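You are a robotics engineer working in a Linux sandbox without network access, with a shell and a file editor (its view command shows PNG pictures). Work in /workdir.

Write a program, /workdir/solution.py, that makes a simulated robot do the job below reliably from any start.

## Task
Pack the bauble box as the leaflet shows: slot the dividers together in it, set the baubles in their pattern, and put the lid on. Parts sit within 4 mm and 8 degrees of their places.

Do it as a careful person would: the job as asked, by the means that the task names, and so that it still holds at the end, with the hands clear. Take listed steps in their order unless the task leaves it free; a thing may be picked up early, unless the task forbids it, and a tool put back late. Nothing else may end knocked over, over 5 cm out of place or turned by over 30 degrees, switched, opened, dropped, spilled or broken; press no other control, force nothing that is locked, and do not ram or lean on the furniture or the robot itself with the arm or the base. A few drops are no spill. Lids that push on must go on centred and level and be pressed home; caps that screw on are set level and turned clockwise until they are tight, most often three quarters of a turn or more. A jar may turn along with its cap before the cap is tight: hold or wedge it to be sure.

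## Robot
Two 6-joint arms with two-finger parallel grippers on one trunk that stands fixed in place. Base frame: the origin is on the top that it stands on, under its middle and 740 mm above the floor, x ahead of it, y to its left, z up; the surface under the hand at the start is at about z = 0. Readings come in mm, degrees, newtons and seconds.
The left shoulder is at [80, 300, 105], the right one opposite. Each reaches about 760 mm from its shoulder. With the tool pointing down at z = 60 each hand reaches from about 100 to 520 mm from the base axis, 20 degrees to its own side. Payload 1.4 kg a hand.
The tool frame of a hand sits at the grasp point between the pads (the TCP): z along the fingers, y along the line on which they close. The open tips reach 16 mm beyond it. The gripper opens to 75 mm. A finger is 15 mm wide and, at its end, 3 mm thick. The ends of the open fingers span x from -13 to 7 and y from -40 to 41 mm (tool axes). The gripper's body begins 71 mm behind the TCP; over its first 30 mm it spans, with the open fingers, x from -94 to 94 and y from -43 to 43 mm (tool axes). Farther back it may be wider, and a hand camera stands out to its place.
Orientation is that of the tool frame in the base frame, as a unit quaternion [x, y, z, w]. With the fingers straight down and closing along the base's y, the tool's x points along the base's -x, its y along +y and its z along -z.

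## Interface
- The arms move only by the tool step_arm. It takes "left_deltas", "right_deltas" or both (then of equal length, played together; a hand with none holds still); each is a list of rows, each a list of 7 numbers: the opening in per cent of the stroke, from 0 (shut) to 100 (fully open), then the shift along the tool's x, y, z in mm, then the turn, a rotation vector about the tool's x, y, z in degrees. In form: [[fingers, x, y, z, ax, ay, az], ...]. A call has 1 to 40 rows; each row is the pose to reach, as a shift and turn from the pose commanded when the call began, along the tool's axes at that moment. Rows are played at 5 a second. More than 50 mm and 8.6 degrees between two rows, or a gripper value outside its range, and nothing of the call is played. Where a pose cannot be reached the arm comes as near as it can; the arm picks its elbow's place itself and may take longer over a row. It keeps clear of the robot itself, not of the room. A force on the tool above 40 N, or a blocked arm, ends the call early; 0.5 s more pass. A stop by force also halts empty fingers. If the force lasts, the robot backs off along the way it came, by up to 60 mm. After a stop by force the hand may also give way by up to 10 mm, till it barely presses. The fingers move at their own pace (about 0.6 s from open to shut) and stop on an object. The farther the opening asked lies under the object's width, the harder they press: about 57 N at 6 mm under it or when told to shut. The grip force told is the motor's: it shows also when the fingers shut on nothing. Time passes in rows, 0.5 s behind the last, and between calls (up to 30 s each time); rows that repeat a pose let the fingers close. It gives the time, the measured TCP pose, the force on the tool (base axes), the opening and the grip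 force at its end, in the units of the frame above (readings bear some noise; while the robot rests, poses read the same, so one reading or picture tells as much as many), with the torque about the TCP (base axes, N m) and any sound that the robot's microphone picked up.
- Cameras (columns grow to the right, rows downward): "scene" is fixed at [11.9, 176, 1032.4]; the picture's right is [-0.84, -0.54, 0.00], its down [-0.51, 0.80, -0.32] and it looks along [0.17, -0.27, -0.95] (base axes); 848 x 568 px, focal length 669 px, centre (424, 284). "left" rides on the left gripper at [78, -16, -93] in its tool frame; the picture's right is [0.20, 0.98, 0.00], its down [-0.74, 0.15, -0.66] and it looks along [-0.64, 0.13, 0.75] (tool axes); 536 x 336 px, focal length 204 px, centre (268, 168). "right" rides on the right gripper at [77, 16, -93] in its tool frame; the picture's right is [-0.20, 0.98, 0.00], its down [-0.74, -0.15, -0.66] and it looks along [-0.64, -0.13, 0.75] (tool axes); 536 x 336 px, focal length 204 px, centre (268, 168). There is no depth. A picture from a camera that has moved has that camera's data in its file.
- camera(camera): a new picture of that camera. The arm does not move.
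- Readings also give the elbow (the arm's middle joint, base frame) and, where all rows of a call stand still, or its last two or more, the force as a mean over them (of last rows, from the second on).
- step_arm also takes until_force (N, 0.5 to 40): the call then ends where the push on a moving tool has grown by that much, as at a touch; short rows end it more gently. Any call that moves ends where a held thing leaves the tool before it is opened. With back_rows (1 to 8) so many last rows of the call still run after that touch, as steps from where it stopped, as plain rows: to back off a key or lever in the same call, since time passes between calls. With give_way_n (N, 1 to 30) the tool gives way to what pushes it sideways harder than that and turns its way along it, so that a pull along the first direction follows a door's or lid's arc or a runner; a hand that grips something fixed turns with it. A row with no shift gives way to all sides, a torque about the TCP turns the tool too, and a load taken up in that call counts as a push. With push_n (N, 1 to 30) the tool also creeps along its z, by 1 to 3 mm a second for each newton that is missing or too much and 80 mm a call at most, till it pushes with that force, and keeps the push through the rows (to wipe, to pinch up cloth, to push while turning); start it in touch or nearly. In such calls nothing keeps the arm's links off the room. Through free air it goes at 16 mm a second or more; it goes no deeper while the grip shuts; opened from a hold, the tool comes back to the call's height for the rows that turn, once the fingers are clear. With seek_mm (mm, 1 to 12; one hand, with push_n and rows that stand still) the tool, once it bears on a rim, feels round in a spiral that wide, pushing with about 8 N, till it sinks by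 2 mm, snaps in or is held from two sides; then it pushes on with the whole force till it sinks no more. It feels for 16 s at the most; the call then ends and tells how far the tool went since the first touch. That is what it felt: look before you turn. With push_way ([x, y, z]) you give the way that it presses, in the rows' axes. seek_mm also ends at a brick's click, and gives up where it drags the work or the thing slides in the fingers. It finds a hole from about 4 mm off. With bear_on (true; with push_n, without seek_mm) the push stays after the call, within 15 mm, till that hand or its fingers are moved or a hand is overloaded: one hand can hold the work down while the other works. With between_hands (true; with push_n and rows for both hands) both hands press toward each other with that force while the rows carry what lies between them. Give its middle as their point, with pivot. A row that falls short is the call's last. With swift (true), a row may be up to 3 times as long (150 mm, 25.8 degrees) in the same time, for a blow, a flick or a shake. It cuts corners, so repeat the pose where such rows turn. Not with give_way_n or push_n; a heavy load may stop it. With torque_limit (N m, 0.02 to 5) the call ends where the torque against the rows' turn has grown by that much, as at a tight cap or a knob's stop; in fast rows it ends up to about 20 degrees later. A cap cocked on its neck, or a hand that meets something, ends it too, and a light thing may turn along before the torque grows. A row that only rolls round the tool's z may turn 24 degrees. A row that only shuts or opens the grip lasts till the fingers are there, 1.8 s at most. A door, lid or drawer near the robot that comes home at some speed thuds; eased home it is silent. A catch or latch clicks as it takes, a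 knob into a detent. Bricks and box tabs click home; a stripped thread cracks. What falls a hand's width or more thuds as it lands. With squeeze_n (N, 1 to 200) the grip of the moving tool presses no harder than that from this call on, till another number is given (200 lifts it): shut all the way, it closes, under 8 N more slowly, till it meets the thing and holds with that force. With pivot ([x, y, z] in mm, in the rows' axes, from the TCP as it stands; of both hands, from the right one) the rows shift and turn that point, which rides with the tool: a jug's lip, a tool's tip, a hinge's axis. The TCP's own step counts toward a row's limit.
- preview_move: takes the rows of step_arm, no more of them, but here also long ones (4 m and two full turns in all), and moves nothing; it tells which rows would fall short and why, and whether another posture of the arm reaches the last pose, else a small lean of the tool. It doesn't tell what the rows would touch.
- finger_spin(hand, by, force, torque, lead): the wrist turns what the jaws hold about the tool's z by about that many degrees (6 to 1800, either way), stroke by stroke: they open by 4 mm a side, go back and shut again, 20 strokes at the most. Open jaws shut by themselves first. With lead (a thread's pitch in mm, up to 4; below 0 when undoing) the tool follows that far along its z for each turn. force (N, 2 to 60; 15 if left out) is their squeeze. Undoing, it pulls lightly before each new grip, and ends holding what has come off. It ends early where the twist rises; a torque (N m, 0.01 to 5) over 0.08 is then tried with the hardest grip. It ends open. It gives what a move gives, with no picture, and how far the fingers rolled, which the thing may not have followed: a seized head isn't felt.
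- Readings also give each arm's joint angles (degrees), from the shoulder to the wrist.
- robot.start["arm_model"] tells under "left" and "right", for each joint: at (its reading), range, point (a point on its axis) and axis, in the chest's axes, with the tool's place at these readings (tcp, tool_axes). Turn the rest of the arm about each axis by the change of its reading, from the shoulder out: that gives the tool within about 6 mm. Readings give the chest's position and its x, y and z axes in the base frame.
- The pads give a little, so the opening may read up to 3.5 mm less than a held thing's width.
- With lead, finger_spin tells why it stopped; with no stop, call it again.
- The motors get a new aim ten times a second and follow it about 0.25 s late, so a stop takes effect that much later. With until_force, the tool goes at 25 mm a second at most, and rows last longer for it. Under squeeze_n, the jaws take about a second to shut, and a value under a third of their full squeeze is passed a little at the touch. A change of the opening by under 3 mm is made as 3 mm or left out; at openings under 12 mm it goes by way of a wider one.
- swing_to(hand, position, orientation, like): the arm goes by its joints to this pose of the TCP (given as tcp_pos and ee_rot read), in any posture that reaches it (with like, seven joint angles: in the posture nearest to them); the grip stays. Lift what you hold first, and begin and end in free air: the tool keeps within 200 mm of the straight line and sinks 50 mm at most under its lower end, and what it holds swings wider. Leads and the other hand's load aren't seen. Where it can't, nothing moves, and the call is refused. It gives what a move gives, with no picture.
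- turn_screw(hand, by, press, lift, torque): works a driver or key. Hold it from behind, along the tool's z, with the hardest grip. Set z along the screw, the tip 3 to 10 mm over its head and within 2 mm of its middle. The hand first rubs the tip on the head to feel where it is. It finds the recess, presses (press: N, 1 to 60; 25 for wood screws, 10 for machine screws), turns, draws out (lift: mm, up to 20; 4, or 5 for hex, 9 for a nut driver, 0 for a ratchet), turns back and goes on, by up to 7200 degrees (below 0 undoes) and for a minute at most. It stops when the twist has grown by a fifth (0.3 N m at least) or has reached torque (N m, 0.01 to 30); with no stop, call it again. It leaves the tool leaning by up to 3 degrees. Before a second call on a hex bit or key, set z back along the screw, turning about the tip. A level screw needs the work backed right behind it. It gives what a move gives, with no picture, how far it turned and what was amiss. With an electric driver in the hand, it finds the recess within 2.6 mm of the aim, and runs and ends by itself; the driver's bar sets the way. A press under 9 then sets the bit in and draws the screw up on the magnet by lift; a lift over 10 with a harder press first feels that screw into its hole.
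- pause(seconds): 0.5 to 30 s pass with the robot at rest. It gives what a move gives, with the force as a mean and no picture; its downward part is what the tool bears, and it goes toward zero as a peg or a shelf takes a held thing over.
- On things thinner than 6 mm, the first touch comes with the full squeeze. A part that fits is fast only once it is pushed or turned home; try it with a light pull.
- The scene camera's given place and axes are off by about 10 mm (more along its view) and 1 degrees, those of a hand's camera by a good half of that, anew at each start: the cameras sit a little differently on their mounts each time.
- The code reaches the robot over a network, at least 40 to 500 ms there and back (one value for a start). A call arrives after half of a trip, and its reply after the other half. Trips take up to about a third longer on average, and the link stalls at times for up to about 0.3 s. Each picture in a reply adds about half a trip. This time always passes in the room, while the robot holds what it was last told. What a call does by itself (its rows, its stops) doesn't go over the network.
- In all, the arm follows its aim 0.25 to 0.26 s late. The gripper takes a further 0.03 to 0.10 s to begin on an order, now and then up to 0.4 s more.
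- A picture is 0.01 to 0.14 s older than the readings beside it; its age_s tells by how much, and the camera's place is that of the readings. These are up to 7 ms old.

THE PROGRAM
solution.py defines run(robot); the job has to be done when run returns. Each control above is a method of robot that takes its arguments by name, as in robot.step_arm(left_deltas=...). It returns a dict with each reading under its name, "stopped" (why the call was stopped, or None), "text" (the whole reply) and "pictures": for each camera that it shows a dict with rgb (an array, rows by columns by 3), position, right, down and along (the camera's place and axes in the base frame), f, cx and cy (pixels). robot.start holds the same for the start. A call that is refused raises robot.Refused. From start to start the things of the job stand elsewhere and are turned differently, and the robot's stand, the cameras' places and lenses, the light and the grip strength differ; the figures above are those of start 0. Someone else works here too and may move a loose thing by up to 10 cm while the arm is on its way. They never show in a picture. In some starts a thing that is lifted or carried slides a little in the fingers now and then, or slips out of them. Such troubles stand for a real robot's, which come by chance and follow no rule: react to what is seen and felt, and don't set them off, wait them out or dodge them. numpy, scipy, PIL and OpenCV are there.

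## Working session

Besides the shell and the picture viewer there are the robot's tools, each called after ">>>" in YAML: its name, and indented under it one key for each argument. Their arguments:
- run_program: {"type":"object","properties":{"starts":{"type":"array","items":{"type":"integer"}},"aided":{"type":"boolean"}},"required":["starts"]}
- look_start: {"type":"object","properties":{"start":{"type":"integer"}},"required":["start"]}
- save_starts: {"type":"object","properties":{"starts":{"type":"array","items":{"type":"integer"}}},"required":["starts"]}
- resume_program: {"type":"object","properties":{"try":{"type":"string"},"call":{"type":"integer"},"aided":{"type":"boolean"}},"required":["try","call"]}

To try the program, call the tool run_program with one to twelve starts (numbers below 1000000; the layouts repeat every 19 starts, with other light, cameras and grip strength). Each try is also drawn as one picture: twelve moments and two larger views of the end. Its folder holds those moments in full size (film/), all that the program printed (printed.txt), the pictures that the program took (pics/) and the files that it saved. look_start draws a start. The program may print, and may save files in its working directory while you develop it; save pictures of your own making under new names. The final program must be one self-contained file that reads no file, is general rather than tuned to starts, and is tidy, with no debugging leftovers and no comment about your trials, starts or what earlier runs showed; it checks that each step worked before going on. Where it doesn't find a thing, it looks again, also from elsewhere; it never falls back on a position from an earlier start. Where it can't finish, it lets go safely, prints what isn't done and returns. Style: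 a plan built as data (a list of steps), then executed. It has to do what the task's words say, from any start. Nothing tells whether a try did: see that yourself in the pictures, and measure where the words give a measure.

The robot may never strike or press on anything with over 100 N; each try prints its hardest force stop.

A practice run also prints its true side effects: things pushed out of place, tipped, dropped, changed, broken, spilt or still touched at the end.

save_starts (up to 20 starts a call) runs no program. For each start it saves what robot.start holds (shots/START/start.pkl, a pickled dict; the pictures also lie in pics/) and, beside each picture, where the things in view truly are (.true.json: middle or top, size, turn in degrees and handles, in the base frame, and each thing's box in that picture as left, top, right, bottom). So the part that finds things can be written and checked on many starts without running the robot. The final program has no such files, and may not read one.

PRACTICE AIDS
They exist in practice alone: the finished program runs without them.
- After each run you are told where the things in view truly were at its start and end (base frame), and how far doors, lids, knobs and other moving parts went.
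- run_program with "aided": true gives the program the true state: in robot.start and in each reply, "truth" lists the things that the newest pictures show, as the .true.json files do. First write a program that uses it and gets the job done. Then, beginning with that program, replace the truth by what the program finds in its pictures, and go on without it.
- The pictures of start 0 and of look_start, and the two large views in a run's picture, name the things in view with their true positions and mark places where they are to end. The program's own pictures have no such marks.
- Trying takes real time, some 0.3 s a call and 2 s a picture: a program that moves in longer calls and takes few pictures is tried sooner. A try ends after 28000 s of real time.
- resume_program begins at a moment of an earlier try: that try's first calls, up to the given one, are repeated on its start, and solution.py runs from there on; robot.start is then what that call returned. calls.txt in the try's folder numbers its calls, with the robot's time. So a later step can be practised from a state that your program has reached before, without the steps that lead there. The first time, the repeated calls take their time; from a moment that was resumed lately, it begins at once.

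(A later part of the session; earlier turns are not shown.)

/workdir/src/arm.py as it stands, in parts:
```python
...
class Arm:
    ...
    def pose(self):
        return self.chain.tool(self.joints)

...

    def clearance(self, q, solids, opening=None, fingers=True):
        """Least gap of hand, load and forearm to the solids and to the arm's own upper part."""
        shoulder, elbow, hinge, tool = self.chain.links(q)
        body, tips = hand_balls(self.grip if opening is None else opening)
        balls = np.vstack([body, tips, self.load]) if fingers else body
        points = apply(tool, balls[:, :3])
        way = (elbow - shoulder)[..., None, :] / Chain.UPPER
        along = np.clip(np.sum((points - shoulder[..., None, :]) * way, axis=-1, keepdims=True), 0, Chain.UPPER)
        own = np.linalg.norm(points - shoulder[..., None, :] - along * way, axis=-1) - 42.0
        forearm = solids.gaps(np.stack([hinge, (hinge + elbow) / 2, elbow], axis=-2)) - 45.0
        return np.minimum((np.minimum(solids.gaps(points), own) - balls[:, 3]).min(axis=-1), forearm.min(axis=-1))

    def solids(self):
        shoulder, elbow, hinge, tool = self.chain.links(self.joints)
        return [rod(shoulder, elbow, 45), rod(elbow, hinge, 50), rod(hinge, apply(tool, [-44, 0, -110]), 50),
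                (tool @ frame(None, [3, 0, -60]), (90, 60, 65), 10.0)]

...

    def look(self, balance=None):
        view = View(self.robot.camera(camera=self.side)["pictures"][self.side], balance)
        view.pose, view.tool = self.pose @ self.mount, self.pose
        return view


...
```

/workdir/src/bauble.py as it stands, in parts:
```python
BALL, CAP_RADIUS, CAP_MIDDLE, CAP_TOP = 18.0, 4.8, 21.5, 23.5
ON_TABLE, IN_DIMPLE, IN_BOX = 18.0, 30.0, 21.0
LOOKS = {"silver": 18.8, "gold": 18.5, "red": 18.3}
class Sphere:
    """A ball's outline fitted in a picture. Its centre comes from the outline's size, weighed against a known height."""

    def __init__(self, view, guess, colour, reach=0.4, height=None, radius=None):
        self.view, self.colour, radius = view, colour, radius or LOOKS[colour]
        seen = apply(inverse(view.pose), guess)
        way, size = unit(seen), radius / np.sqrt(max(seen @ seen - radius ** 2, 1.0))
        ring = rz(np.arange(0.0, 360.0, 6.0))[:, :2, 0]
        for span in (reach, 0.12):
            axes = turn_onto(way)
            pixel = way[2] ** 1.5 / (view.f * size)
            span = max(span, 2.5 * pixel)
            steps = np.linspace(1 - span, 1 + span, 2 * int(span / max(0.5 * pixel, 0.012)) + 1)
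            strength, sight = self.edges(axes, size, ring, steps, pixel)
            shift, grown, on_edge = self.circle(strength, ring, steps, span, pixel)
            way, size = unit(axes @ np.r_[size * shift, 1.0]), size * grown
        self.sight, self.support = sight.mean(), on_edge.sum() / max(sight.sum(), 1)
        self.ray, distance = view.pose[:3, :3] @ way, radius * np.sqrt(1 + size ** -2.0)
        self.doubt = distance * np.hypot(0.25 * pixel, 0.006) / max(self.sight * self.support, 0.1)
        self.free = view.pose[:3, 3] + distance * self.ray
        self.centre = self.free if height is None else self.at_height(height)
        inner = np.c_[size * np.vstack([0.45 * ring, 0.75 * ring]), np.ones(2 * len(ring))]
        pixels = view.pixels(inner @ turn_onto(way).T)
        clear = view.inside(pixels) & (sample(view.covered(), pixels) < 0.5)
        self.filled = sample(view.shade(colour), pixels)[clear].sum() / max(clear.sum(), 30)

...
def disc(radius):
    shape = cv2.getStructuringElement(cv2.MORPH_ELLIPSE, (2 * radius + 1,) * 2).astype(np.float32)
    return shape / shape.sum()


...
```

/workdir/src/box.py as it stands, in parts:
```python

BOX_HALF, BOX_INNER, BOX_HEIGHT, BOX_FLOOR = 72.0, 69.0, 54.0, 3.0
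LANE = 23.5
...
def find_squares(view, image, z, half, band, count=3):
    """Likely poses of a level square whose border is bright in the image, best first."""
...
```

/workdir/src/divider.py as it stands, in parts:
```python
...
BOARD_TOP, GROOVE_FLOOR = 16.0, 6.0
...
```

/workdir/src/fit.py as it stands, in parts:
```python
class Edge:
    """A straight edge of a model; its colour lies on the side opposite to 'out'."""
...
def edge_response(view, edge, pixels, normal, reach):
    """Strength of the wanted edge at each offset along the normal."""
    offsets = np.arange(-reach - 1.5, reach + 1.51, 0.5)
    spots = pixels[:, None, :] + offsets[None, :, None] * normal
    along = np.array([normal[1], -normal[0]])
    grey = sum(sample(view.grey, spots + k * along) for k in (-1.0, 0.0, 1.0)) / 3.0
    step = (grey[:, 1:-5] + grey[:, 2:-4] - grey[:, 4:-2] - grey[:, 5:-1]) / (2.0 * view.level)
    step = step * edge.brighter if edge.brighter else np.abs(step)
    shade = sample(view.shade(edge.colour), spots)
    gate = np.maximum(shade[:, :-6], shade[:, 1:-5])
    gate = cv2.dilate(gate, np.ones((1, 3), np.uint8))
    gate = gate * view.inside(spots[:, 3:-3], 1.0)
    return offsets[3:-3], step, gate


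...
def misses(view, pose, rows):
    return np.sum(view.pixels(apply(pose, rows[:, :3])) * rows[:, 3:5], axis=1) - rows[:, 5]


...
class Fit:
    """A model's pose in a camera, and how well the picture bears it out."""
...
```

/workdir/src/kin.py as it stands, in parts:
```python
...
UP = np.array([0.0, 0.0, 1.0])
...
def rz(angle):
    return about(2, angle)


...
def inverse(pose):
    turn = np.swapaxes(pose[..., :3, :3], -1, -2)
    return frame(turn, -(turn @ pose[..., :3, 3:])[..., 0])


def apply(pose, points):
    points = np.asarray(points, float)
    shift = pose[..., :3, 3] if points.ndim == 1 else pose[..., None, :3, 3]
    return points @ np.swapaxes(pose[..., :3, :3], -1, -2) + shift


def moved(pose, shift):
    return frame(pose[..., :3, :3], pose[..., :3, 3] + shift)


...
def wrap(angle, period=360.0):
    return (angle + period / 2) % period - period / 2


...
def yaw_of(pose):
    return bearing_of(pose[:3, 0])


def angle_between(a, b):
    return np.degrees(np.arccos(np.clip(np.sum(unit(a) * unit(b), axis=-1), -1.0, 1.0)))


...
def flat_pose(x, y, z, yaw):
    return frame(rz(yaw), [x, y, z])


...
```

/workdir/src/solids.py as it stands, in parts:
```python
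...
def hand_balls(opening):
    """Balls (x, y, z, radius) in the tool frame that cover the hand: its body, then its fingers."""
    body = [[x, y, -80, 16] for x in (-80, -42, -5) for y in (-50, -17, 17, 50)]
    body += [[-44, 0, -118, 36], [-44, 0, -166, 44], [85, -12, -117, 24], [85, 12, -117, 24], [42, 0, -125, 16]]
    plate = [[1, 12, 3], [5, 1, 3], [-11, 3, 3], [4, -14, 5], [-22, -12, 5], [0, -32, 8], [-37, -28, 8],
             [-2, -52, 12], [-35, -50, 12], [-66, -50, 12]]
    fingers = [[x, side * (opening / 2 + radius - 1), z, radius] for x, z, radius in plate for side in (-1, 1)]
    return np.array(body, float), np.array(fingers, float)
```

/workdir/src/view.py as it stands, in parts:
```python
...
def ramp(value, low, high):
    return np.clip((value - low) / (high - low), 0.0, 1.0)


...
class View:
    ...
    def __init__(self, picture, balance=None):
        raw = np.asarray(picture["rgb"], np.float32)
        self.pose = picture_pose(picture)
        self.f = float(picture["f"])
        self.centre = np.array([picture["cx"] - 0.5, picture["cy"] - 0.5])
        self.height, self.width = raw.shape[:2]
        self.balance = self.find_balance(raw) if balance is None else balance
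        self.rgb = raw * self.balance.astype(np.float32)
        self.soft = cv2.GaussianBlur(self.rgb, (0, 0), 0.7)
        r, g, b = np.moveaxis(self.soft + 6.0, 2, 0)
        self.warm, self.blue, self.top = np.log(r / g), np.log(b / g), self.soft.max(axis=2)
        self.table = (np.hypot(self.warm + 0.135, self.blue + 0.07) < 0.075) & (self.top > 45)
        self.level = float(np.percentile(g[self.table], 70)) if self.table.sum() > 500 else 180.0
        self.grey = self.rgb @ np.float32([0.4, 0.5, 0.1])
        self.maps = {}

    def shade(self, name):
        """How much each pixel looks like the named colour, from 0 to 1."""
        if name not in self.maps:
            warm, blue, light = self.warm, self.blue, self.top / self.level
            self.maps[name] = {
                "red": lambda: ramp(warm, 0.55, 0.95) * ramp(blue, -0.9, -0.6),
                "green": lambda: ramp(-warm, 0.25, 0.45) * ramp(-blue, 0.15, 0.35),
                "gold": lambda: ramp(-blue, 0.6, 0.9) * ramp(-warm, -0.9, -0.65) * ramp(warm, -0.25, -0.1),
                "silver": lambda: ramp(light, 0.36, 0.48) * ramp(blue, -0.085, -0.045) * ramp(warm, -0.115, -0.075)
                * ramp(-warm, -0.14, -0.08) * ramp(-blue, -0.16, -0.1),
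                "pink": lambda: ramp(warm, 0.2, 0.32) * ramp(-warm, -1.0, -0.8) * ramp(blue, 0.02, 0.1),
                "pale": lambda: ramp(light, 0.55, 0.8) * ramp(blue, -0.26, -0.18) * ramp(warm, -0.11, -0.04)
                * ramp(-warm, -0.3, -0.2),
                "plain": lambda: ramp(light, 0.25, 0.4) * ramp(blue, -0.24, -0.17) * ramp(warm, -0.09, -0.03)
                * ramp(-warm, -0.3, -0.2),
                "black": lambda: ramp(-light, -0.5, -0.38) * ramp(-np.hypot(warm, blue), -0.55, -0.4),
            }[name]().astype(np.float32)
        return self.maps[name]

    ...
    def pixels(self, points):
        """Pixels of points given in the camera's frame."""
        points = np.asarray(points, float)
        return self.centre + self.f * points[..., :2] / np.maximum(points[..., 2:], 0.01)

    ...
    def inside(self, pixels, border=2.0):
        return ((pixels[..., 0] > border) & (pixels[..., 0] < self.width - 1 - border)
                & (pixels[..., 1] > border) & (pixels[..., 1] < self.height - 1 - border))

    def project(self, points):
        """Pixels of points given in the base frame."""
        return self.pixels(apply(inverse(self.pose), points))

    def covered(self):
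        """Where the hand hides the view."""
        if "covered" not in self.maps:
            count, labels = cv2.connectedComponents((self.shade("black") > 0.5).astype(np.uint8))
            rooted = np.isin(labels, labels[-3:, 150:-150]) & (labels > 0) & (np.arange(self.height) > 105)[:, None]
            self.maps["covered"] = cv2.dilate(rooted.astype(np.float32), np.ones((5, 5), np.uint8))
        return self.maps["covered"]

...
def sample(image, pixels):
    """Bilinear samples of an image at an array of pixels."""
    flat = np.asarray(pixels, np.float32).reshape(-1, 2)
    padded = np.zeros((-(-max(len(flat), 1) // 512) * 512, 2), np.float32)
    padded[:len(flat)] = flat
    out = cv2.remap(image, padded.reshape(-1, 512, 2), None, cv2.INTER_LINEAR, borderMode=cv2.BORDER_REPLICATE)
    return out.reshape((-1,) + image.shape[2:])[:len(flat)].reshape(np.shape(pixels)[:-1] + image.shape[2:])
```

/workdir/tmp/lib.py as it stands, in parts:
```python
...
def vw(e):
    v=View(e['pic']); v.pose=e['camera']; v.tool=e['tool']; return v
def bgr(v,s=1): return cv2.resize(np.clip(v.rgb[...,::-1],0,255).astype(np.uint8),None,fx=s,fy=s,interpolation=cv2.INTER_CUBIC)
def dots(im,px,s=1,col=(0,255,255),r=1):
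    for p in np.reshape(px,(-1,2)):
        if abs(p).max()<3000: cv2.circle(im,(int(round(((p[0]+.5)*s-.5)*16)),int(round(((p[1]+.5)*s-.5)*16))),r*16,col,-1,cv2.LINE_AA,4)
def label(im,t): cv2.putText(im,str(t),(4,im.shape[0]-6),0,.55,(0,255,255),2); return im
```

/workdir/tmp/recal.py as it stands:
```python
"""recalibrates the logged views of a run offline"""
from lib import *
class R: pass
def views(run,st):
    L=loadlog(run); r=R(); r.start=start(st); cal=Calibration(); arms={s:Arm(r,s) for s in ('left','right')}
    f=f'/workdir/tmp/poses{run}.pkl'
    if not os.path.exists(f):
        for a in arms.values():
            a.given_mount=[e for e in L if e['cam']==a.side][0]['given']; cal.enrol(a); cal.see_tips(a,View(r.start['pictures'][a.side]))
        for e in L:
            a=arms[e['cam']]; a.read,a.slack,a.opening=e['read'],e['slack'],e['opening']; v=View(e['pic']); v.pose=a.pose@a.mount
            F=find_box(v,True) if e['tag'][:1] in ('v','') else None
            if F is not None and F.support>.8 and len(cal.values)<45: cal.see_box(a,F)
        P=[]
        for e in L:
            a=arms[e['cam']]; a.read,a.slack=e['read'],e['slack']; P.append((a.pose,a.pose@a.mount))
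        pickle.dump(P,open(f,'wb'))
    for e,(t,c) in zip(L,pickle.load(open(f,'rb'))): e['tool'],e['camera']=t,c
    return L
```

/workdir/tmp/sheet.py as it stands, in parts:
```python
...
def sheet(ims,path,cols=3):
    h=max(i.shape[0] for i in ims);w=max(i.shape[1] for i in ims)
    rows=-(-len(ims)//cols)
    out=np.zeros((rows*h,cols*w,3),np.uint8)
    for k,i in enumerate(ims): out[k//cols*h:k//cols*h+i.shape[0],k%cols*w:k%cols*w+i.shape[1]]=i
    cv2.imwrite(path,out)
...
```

View /workdir/tmp/s.png

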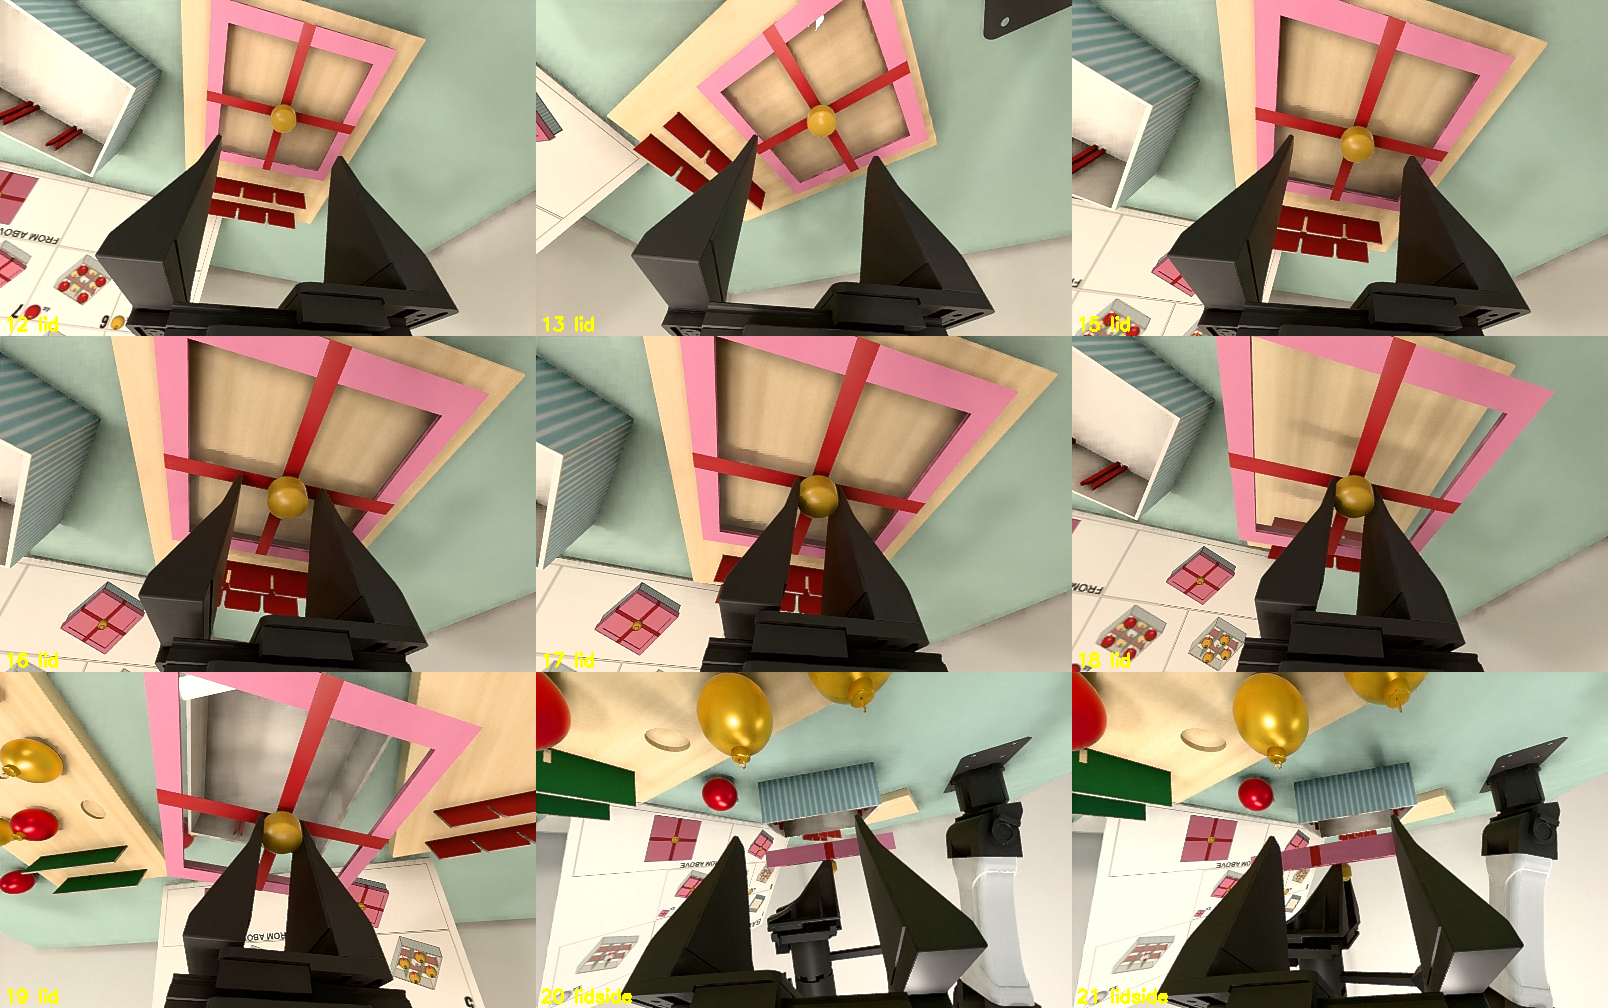

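```bash
cd /workdir; python3 - <<'EOF'
s=open('src/fit.py').read()
s=s.replace("grey = sum(sample(view.grey, spots + k * along)","image = view.rosy if edge.colour == \"pink\" else view.grey\n    grey = sum(sample(image, spots + k * along)")
open('src/fit.py','w').write(s)
s=open('src/view.py').read()
s=s.replace("self.grey = self.rgb @ np.float32([0.4, 0.5, 0.1])","self.grey, self.rosy = self.rgb @ np.float32([0.4, 0.5, 0.1]), self.rgb @ np.float32([0.5, -1.0, 0.5])")
open('src/view.py','w').write(s)
EOF
cat > src/lid.py <<'EOF'


LID_HALF, LID_WINDOW, LID_TOP, RIBBON = 75.5, 59.5, 17.0, 5.5
KNOB, KNOB_HEIGHT = 12.0, 30.0


def lid_edges(pose):
    """The lid's outline, its window and its ribbon, as the camera has them."""
    edges = []
    for turn in map(rz, (0, 90, 180, 270)):
        eye = inverse(pose)[:3, 3] @ turn
        low = 0.0 if eye[0] > LID_HALF else LID_TOP
        deep = LID_TOP if eye[0] > LID_WINDOW else LID_TOP - 2.0
        for side in (-1, 1):
            for x, z, end, out in ((LID_HALF, low, 71, 1), (LID_WINDOW, deep, 55, -1)):
                a, b, way = np.array([[x, side * 10, z], [x, side * end, z], [out, 0, 0]]) @ turn.T
                edges.append(Edge(a, b, way, "pink", 1))
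            a, b, way = np.array([[28, side * RIBBON, LID_TOP], [72, side * RIBBON, LID_TOP], [0, side, 0]]) @ turn.T
            edges.append(Edge(a, b, way, "red", -1, 0.5))
    return edges


def fit_lid(view, guess, spread=(6, 6, 10, 20, 20, 10), reaches=(12, 6, 3, 2)):
    """The lid near a guess, or None."""
    fit = Fit(view, inverse(view.pose) @ guess, lid_edges, spread, reaches, view.covered())
    sides = fit.hits.reshape(4, 2, 3)[:, :, :2].sum(axis=(1, 2)) >= 10
    return fit if fit.support > 0.55 and fit.hits.sum() > 90 and sides.sum() >= 3 else None


def find_lid(view):
    """Searches the whole picture for the lid."""
    fits = [fit_lid(view, moved(square, -LID_TOP * UP))
            for z in (BOARD_TOP + LID_TOP, 60.0) for square in find_squares(view, view.shade("pink"), z, LID_HALF, 14.0, 2)]
    fits = [fit for fit in fits if fit is not None and -8 < fit.place[2, 3] < 70 and fit.place[2, 2] > 0.85]
    return max(fits, key=lambda fit: fit.hits.sum(), default=None)
EOF
echo "kin.py view.py fit.py box.py tips.py calib.py bauble.py divider.py lid.py solids.py arm.py plan.py world.py" > src/ORDER
cat > tmp/t28.py <<'EOF'
from recal import *
ims=[];E=[];M=[]
for run,st in ((9,12),(909,5),(10,8),(910,13)):
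    for k,e in enumerate(views(run,st)):
        if e['tag'][:1]=='o' and run in (9,909): continue
        v=vw(e); T=[t for t in e['truth'] if 'lid' in t['name']]; f=find_lid(v)
        if f is not None:
            im=bgr(v); dots(im,v.pixels(apply(f.pose,f.rows[f.good,:3]))); dots(im,v.pixels(apply(f.pose,f.rows[~f.good,:3])),1,(255,0,0)); ims.append(label(im,f'{run}/{k}'))
            kn=Sphere(v,apply(f.place,[0,0,30]),'gold',radius=12.); 
            d=np.linalg.norm(f.pose[:3,3])
            print(run,k,round(d),f.place[:3,3],T and T[0]['centre'],T and T[0]['tilt'],'%.1f %.1f sup %.2f'%(angle_between(f.place[:3,2],UP),wrap(yaw_of(f.place)-T[0]['yaw'],90),f.support),'knob',apply(inverse(f.place),kn.free), 'axis', (lambda o,r:(o[2]-r[2]*(o[:2]@r[:2])/(r[:2]@r[:2])).round(1))(apply(inverse(f.place),v.pose[:3,3]),kn.ray@f.place[:3,:3]))
            m=misses(v,f.pose,f.rows)*d/v.f; kind=f.rows[:,7].astype(int)%3; M.append([np.median(m[kind==j]) for j in range(3)])
        elif T:
            c=apply(flat_pose(*T[0]['centre'],T[0]['yaw']),[[x,y,0] for x in (-70,70) for y in (-70,70)]); p=v.project(c)
            if v.inside(p).all() and sample(v.covered(),p).max()<.1 and angle_between(v.pose[:3,3]-c[0],UP)<55: print('miss',run,k)
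print(np.array(M))
sheet(ims[:9],'tmp/s.png',3)
EOF
python3 tmp/t28.py
```

```text
9 13 251 [274.1  455.83  18.78] [274.0, 456.0, 37.0] 0 0.8 -0.0 sup 0.58 knob [-0.55 -0.05 29.77] axis 17.3
9 14 251 [274.26 455.86  18.85] [274.0, 456.0, 37.0] 0 0.5 -0.1 sup 0.58 knob [-0.29 -0.12 28.19] axis 20.1
9 31 445 [273.44 452.86  20.07] [274.0, 456.0, 37.0] 0 0.5 0.2 sup 0.80 knob [-0.12  0.76 28.71] axis 29.0
909 3 366 [267.53 260.02  21.08] [267.0, 263.0, 37.0] 1 1.2 -0.5 sup 0.81 knob [-3.63 -8.32 33.58] axis 28.6
909 13 241 [267.86 263.02  18.73] [267.0, 263.0, 37.0] 1 0.3 -0.3 sup 0.55 knob [ 0.3   0.03 25.18] axis 28.3
909 14 241 [267.48 263.77  18.82] [267.0, 263.0, 37.0] 1 0.1 -0.3 sup 0.59 knob [ 0.11  0.06 25.19] axis 28.3
909 15 306 [269.37 263.13  19.48] [267.0, 263.0, 37.0] 1 0.5 -0.0 sup 0.59 knob [ 8.32 -2.64 41.06] axis 29.9
909 29 428 [266.84 259.65  19.16] [267.0, 263.0, 37.0] 1 1.2 -0.1 sup 0.75 knob [ 0.28  5.98 26.75] axis 29.0
909 32 349 [266.85 261.35  19.46] [267.0, 263.0, 37.0] 1 1.0 -0.3 sup 0.76 knob [-3.63 -1.27 32.91] axis 30.2
909 34 518 [264.55 256.88  21.16] [267.0, 263.0, 37.0] 1 0.7 -0.1 sup 0.78 knob [ 1.08  2.58 27.94] axis 29.1
10 6 477 [267.92 394.56  18.82] [267.0, 396.0, 37.0] 0 0.8 0.9 sup 0.89 knob [-3.45 -6.18 33.82] axis 28.3
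10 7 434 [267.68 396.51  18.16] [267.0, 396.0, 37.0] 0 0.8 0.8 sup 0.90 knob [ 0.15  4.36 27.24] axis 29.6
10 13 386 [266.19 389.9   19.19] [267.0, 396.0, 37.0] 0 0.1 1.0 sup 0.89 knob [ 2.9   4.5  26.51] axis 28.4
10 14 387 [265.78 390.49  19.94] [267.0, 396.0, 37.0] 0 0.2 1.2 sup 0.89 knob [ 4.17  6.27 25.83] axis 28.5
10 20 341 [267.48 390.07  19.44] [267.0, 396.0, 37.0] 0 0.1 0.9 sup 0.81 knob [ 0.15  1.83 27.3 ] axis 27.8
10 21 342 [266.79 389.4   18.98] [267.0, 396.0, 37.0] 0 0.3 1.2 sup 0.78 knob [ 0.41  1.42 27.43] axis 27.9
910 2 472 [272.11 552.46  18.27] [269.0, 558.0, 33.0] 7 6.5 0.2 sup 0.84 knob [-2.25 -2.95 31.32] axis 28.9
910 4 598 [268.88 544.66  22.69] [269.0, 558.0, 33.0] 7 6.6 0.2 sup 0.82 knob [ 8.98 20.1  18.82] axis 28.4
910 7 462 [272.69 546.54  19.08] [269.0, 558.0, 33.0] 7 7.0 -0.8 sup 0.77 knob [ 1.29 19.25 20.68] axis 28.5
[[-0.01  2.08  0.71]
 [ 0.02  2.12  0.79]
 [ 0.1   0.2   1.06]
 [ 0.19  0.46  0.63]
 [ 0.01  1.97  0.76]
 [ 0.01  1.8   0.79]
 [ 0.1   0.28  0.99]
 [ 0.06 -0.04  1.08]
 [ 0.12  0.98  1.16]
 [ 0.22  0.66  0.25]
 [ 0.28  1.03  0.58]
 [ 0.28  0.6   0.7 ]
 [ 0.21  0.76  0.34]
 [ 0.2   0.85  0.44]
 [ 0.15  0.24  0.36]
 [ 0.11  0.22  0.28]
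 [ 0.28  0.75  1.63]
 [ 0.13  0.11  1.15]
 [ 0.03 -0.04  0.41]]
```

```bash
cd /workdir; sed -i 's/75.5, 59.5, 17.0, 5.5/75.5, 61.5, 19.0, 5.0/' src/lid.py; python3 tmp/t28.py | cut -c1-150
```

```text
9 13 253 [273.95 455.75  16.92] [274.0, 456.0, 37.0] 0 0.3 -0.0 sup 0.95 knob [-0.1  -0.   31.67] axis 28.8
9 14 253 [274.14 455.81  17.07] [274.0, 456.0, 37.0] 0 0.1 -0.1 sup 0.95 knob [ 0.   -0.08 29.95] axis 29.7
9 15 313 [274.13 455.06  16.53] [274.0, 456.0, 37.0] 0 0.4 0.0 sup 0.88 knob [10.82 -5.9  47.79] axis 30.4
9 31 447 [273.47 454.9   17.62] [274.0, 456.0, 37.0] 0 0.2 -0.1 sup 0.94 knob [-0.65 -4.42 32.34] axis 30.4
909 3 371 [267.84 263.49  17.51] [267.0, 263.0, 37.0] 1 0.9 -0.5 sup 0.95 knob [ -3.69 -12.45  37.36] axis 30.3
909 9 342 [267.66 263.04  17.07] [267.0, 263.0, 37.0] 1 0.7 -0.3 sup 0.98 knob [  0.29 -16.93  52.2 ] axis 30.0
909 11 378 [268.07 263.95  16.52] [267.0, 263.0, 37.0] 1 0.6 -0.3 sup 0.88 knob [ 6.31 -5.37 52.42] axis 30.9
909 13 242 [267.9  263.16  16.98] [267.0, 263.0, 37.0] 1 0.4 -0.3 sup 0.91 knob [ 0.06  0.15 27.09] axis 30.9
909 14 242 [267.61 263.8   17.09] [267.0, 263.0, 37.0] 1 0.4 -0.3 sup 0.91 knob [ 0.01  0.17 26.93] axis 29.8
909 15 309 [267.8  263.52  16.86] [267.0, 263.0, 37.0] 1 0.5 -0.4 sup 0.85 knob [10.57 -2.52 43.6 ] axis 30.0
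909 29 431 [267.18 261.83  16.74] [267.0, 263.0, 37.0] 1 0.7 -0.3 sup 0.80 knob [ 0.02  3.47 29.22] axis 30.5
909 32 352 [266.95 262.93  17.  ] [267.0, 263.0, 37.0] 1 0.4 -0.2 sup 0.95 knob [ 0.91 -3.98 34.21] axis 31.4
909 34 524 [265.95 261.79  17.35] [267.0, 263.0, 37.0] 1 0.5 -0.2 sup 0.90 knob [ 0.1  -2.14 31.64] axis 30.7
909 36 467 [267.18 261.85  18.59] [267.0, 263.0, 37.0] 1 0.7 -0.1 sup 0.93 knob [-0.1  -0.77 31.07] axis 31.0
10 6 482 [267.12 398.    14.25] [267.0, 396.0, 37.0] 0 0.1 0.5 sup 0.97 knob [-3.89 -9.57 38.12] axis 30.1
10 7 439 [266.41 399.24  14.89] [267.0, 396.0, 37.0] 0 0.2 0.6 sup 0.96 knob [ 0.04  1.53 30.32] axis 31.1
10 13 393 [266.28 396.12  15.12] [267.0, 396.0, 37.0] 0 0.3 0.8 sup 0.90 knob [-1.22 -2.3  31.12] axis 30.2
10 14 394 [265.91 396.92  15.83] [267.0, 396.0, 37.0] 0 0.1 1.0 sup 0.91 knob [ 0.41  0.17 30.19] axis 30.3
10 20 349 [266.4  397.02  15.32] [267.0, 396.0, 37.0] 0 0.3 0.4 sup 0.84 knob [-2.35 -5.08 31.51] axis 29.8
10 21 349 [265.95 396.14  14.97] [267.0, 396.0, 37.0] 0 0.2 0.6 sup 0.85 knob [-2.12 -4.93 31.44] axis 29.8
910 2 479 [271.78 557.02  12.52] [269.0, 558.0, 33.0] 7 6.8 -0.2 sup 0.94 knob [-2.67 -8.13 36.52] axis 30.7
910 4 612 [271.56 556.38  14.39] [269.0, 558.0, 33.0] 7 6.6 -0.3 sup 0.83 knob [ 3.11  7.35 26.74] axis 30.3
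910 7 472 [271.96 554.71  12.84] [269.0, 558.0, 33.0] 7 7.0 -0.2 sup 0.84 knob [ 0.4  11.78 25.57] axis 30.3
[[ 0.11  0.19  0.16]
 [ 0.11  0.21  0.23]
 [ 0.11  0.23  0.31]
 [ 0.01  0.33  0.35]
 [ 0.01  0.09  0.3 ]
 [ 0.09  0.18  0.5 ]
 [ 0.04  0.16  0.04]
 [ 0.11  0.17  0.18]
 [ 0.11  0.23  0.18]
 [ 0.14  0.17  0.42]
 [-0.04 -0.32  0.3 ]
 [ 0.05  0.09  0.53]
 [ 0.06 -0.04  0.49]
 [ 0.03  0.03  0.6 ]
 [ 0.11  0.4   0.6 ]
 [ 0.45  0.51  0.32]
 [ 0.1   0.31  0.17]
 [ 0.17  0.39  0.15]
 [ 0.1   0.28  0.01]
 [ 0.12  0.42  0.04]
 [ 0.06  0.1   0.9 ]
 [-0.23 -0.48  0.35]
 [-0.08 -0.19  0.45]]
```

View /workdir/tmp/s.png

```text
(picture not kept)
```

```bash
cd /workdir
python3 - <<'EOF'
import re
def sub(f,a,b):
    s=open(f).read(); assert a in s,(f,a); open(f,'w').write(s.replace(a,b))
sub('src/box.py','72.0, 69.0, 54.0, 3.0','72.0, 69.0, 54.0, 4.0')
sub('src/bauble.py','18.0, 30.0, 21.0','18.0, 30.0, 22.0')
sub('src/solids.py','plate = [[1, 12, 3], [5, 1, 3], [-11, 3, 3], [4, -14, 5], [-22, -12, 5],','plate = [[4, 14, 2], [-2.5, 14, 2], [5, 7, 2], [-7.5, 7, 2], [5, -1, 2.5], [-13, -1, 2.5],\n             [4, -10, 4], [-19, -10, 4], [4, -20, 5], [-27, -19, 5],')
sub('src/solids.py','side * (opening / 2 + radius - 1)','side * (opening / 2 + radius - 0.5)')
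sub('src/arm.py','''    def clearance(self, q, solids, opening=None, fingers=True):''','''    def clearance(self, q, solids, opening=None, loaded=True):''')
sub('src/arm.py','''        body, tips = hand_balls(self.grip if opening is None else opening)
        balls = np.vstack([body, tips, self.load]) if fingers else body
''','''        balls = np.vstack([*hand_balls(self.opening if opening is None else opening)] + [self.load] * loaded)
''')
sub('src/arm.py','''        view.pose, view.tool = self.pose @ self.mount, self.pose
''','''        view.pose, view.tool, view.arm, view.state = self.pose @ self.mount, self.pose, self, (self.read, self.slack)
''')
sub('src/arm.py','def look(self, balance=None):','def look(self):')
sub('src/arm.py','[self.side], balance)','[self.side])')
# sphere: blocks that hide parts of the outline
sub('src/bauble.py','height=None, radius=None):','height=None, hidden=None):')
sub('src/bauble.py','self.view, self.colour, radius = view, colour, radius or LOOKS[colour]','self.view, self.colour, self.hidden, radius = view, colour, hidden, LOOKS[colour]')
sub('src/bauble.py','strength, sight = self.edges(axes, size, ring, steps, pixel)\n','''strength, sight = self.edges(axes, size, ring, steps, pixel)
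            if hidden is not None:
                sight = sight & ~hidden(guess + (radius + 0.5) * ring @ (view.pose[:3, :3] @ axes).T[:2])
                strength = strength * sight[:, None]
''')
sub('src/bauble.py','self.view, self.colour, self.hidden, radius = view, colour, hidden, LOOKS[colour]','self.view, self.colour, radius = view, colour, LOOKS[colour]')
sub('src/view.py','''                "pink": lambda:''','''                "wood": lambda: ramp(warm, 0.0, 0.05) * ramp(-warm, -0.35, -0.25) * ramp(-blue, 0.14, 0.2)
                * ramp(blue, -0.65, -0.5),
                "pink": lambda:''')
EOF
cat >> src/bauble.py <<'EOF'


DIMPLE = 14.0


def find_dimples(view, middle):
    """Centres of the empty dimples in the board around a place."""
    spots = middle[:2] + np.stack(np.meshgrid(*[np.arange(-160.0, 160.0)] * 2, indexing="ij"), axis=2)
    pixels = view.project(np.dstack([spots, np.full(spots.shape[:2], BOARD_TOP)]))
    light = cv2.GaussianBlur(np.log(sample(view.grey, pixels) + 20.0), (0, 0), 0.8)
    wood = np.float32(sample(view.shade("wood"), pixels) * view.inside(pixels))
    slope = np.gradient(light)[0] + 1j * np.gradient(light)[1]
    doubled = slope ** 2 / (np.abs(slope) ** 2 + 0.012 ** 2)
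    offsets = np.arange(-17, 18)[:, None] + 1j * np.arange(-17, 18)
    ring = np.maximum(1.0 - np.abs(np.abs(offsets) - DIMPLE) / 1.8, 0.0)
    ring = ring / ring.sum() * np.exp(2j * np.angle(offsets))
    score = sum(cv2.filter2D(np.float32(part(doubled)), -1, np.float32(part(ring))) for part in (np.real, np.imag))
    score *= cv2.filter2D(wood, -1, disc(20)) > 0.85
    peaks = (score > 0.25) & (score == cv2.dilate(score, np.ones((41, 41), np.uint8)))
    return [np.r_[spot, IN_DIMPLE] for spot in spots[peaks]]
EOF
cat > tmp/t29.py <<'EOF'
from recal import *
ims=[]
for run,st,mid in ((9,12,(292,-120)),(909,5,(292,-220)),(10,8,(292,-120)),(910,13,(301,-60))):
    for k,e in enumerate(views(run,st)):
        if e['tag'][:1]=='o' and run in (9,909): continue
        v=vw(e); m=np.r_[mid,16.]
        if np.linalg.norm(v.pose[:3,3]-m)>340 or not v.inside(v.project(m)): continue
        D=find_dimples(v,m); print(run,k,[(d[:2]-mid).round(0).tolist() for d in D])
        im=bgr(v)
        for d in D: dots(im,v.project(np.r_[d[:2],16]+14*rz(np.arange(0,360,30.))[:,:,0]))
        ims.append(label(im,f'{run}/{k}'))
sheet([cv2.resize(i,None,fx=.7,fy=.7,interpolation=cv2.INTER_AREA) for i in ims[::3][:16]],'tmp/s.png',4)
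EOF
python3 tmp/t29.py | awk 'NR%2==1'
```

```text
9 16 [[-61.0, -64.0], [-61.0, -1.0], [-61.0, 63.0], [60.0, -91.0], [63.0, -65.0]]
9 18 [[-62.0, -1.0], [-62.0, 64.0], [-59.0, -84.0], [-28.0, -72.0], [-23.0, -40.0], [7.0, -36.0], [29.0, 44.0], [63.0, -64.0], [67.0, -91.0]]
9 23 [[-79.0, 92.0], [-62.0, -64.0], [-62.0, 64.0], [-61.0, -1.0]]
9 33 [[-79.0, -92.0], [-74.0, 88.0], [-63.0, 63.0], [-62.0, -65.0], [-62.0, -2.0], [-36.0, -73.0], [26.0, 43.0], [28.0, -22.0], [103.0, 42.0]]
9 35 [[-63.0, -1.0], [-63.0, 63.0], [-62.0, -64.0], [33.0, 44.0], [35.0, -25.0], [102.0, -33.0], [102.0, 28.0]]
9 38 [[-62.0, -64.0], [-62.0, 0.0], [-19.0, 30.0], [-14.0, -30.0], [35.0, -69.0], [41.0, -91.0], [62.0, -65.0], [88.0, -73.0]]
9 41 [[-62.0, -64.0], [-62.0, 0.0], [32.0, 45.0], [35.0, -61.0], [62.0, -64.0], [65.0, -90.0], [102.0, -91.0], [104.0, -54.0]]
909 17 [[-63.0, 64.0], [-59.0, -94.0], [-25.0, 26.0], [25.0, -22.0], [42.0, 27.0], [43.0, 89.0], [105.0, -78.0]]
909 34 [[-62.0, 65.0], [32.0, 46.0], [37.0, 87.0]]
909 36 [[-76.0, 90.0], [-62.0, 65.0], [-25.0, 91.0]]
909 38 [[-62.0, 65.0], [-25.0, 28.0], [28.0, 45.0]]
909 40 [[-63.0, -64.0], [-62.0, 92.0], [-35.0, 16.0], [29.0, 44.0], [37.0, 89.0], [102.0, 12.0]]
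10 16 [[-35.0, 59.0], [-25.0, 87.0], [32.0, 41.0], [39.0, -45.0], [103.0, -39.0]]
10 18 [[31.0, 40.0], [43.0, -34.0], [99.0, -36.0]]
10 30 [[-74.0, 85.0], [-62.0, 60.0], [-61.0, -3.0], [-1.0, 60.0]]
10 32 [[-63.0, 60.0], [-62.0, -3.0], [-2.0, 60.0], [33.0, -29.0]]
910 16 [[-22.0, 28.0], [30.0, 45.0], [45.0, -30.0], [102.0, -38.0]]
910 18 [[-62.0, 66.0], [32.0, 43.0], [99.0, -34.0]]
910 23 [[-81.0, -31.0], [-79.0, 41.0], [-36.0, 68.0], [-34.0, 46.0], [37.0, -29.0]]
910 25 [[-81.0, 26.0], [-80.0, -46.0], [-63.0, 62.0], [-23.0, 87.0], [36.0, -30.0]]
910 27 [[-82.0, -31.0], [-64.0, 62.0], [-63.0, -65.0], [-49.0, 86.0], [-18.0, 36.0], [40.0, -34.0], [99.0, -30.0]]
910 31 [[41.0, -38.0], [104.0, -31.0]]
```

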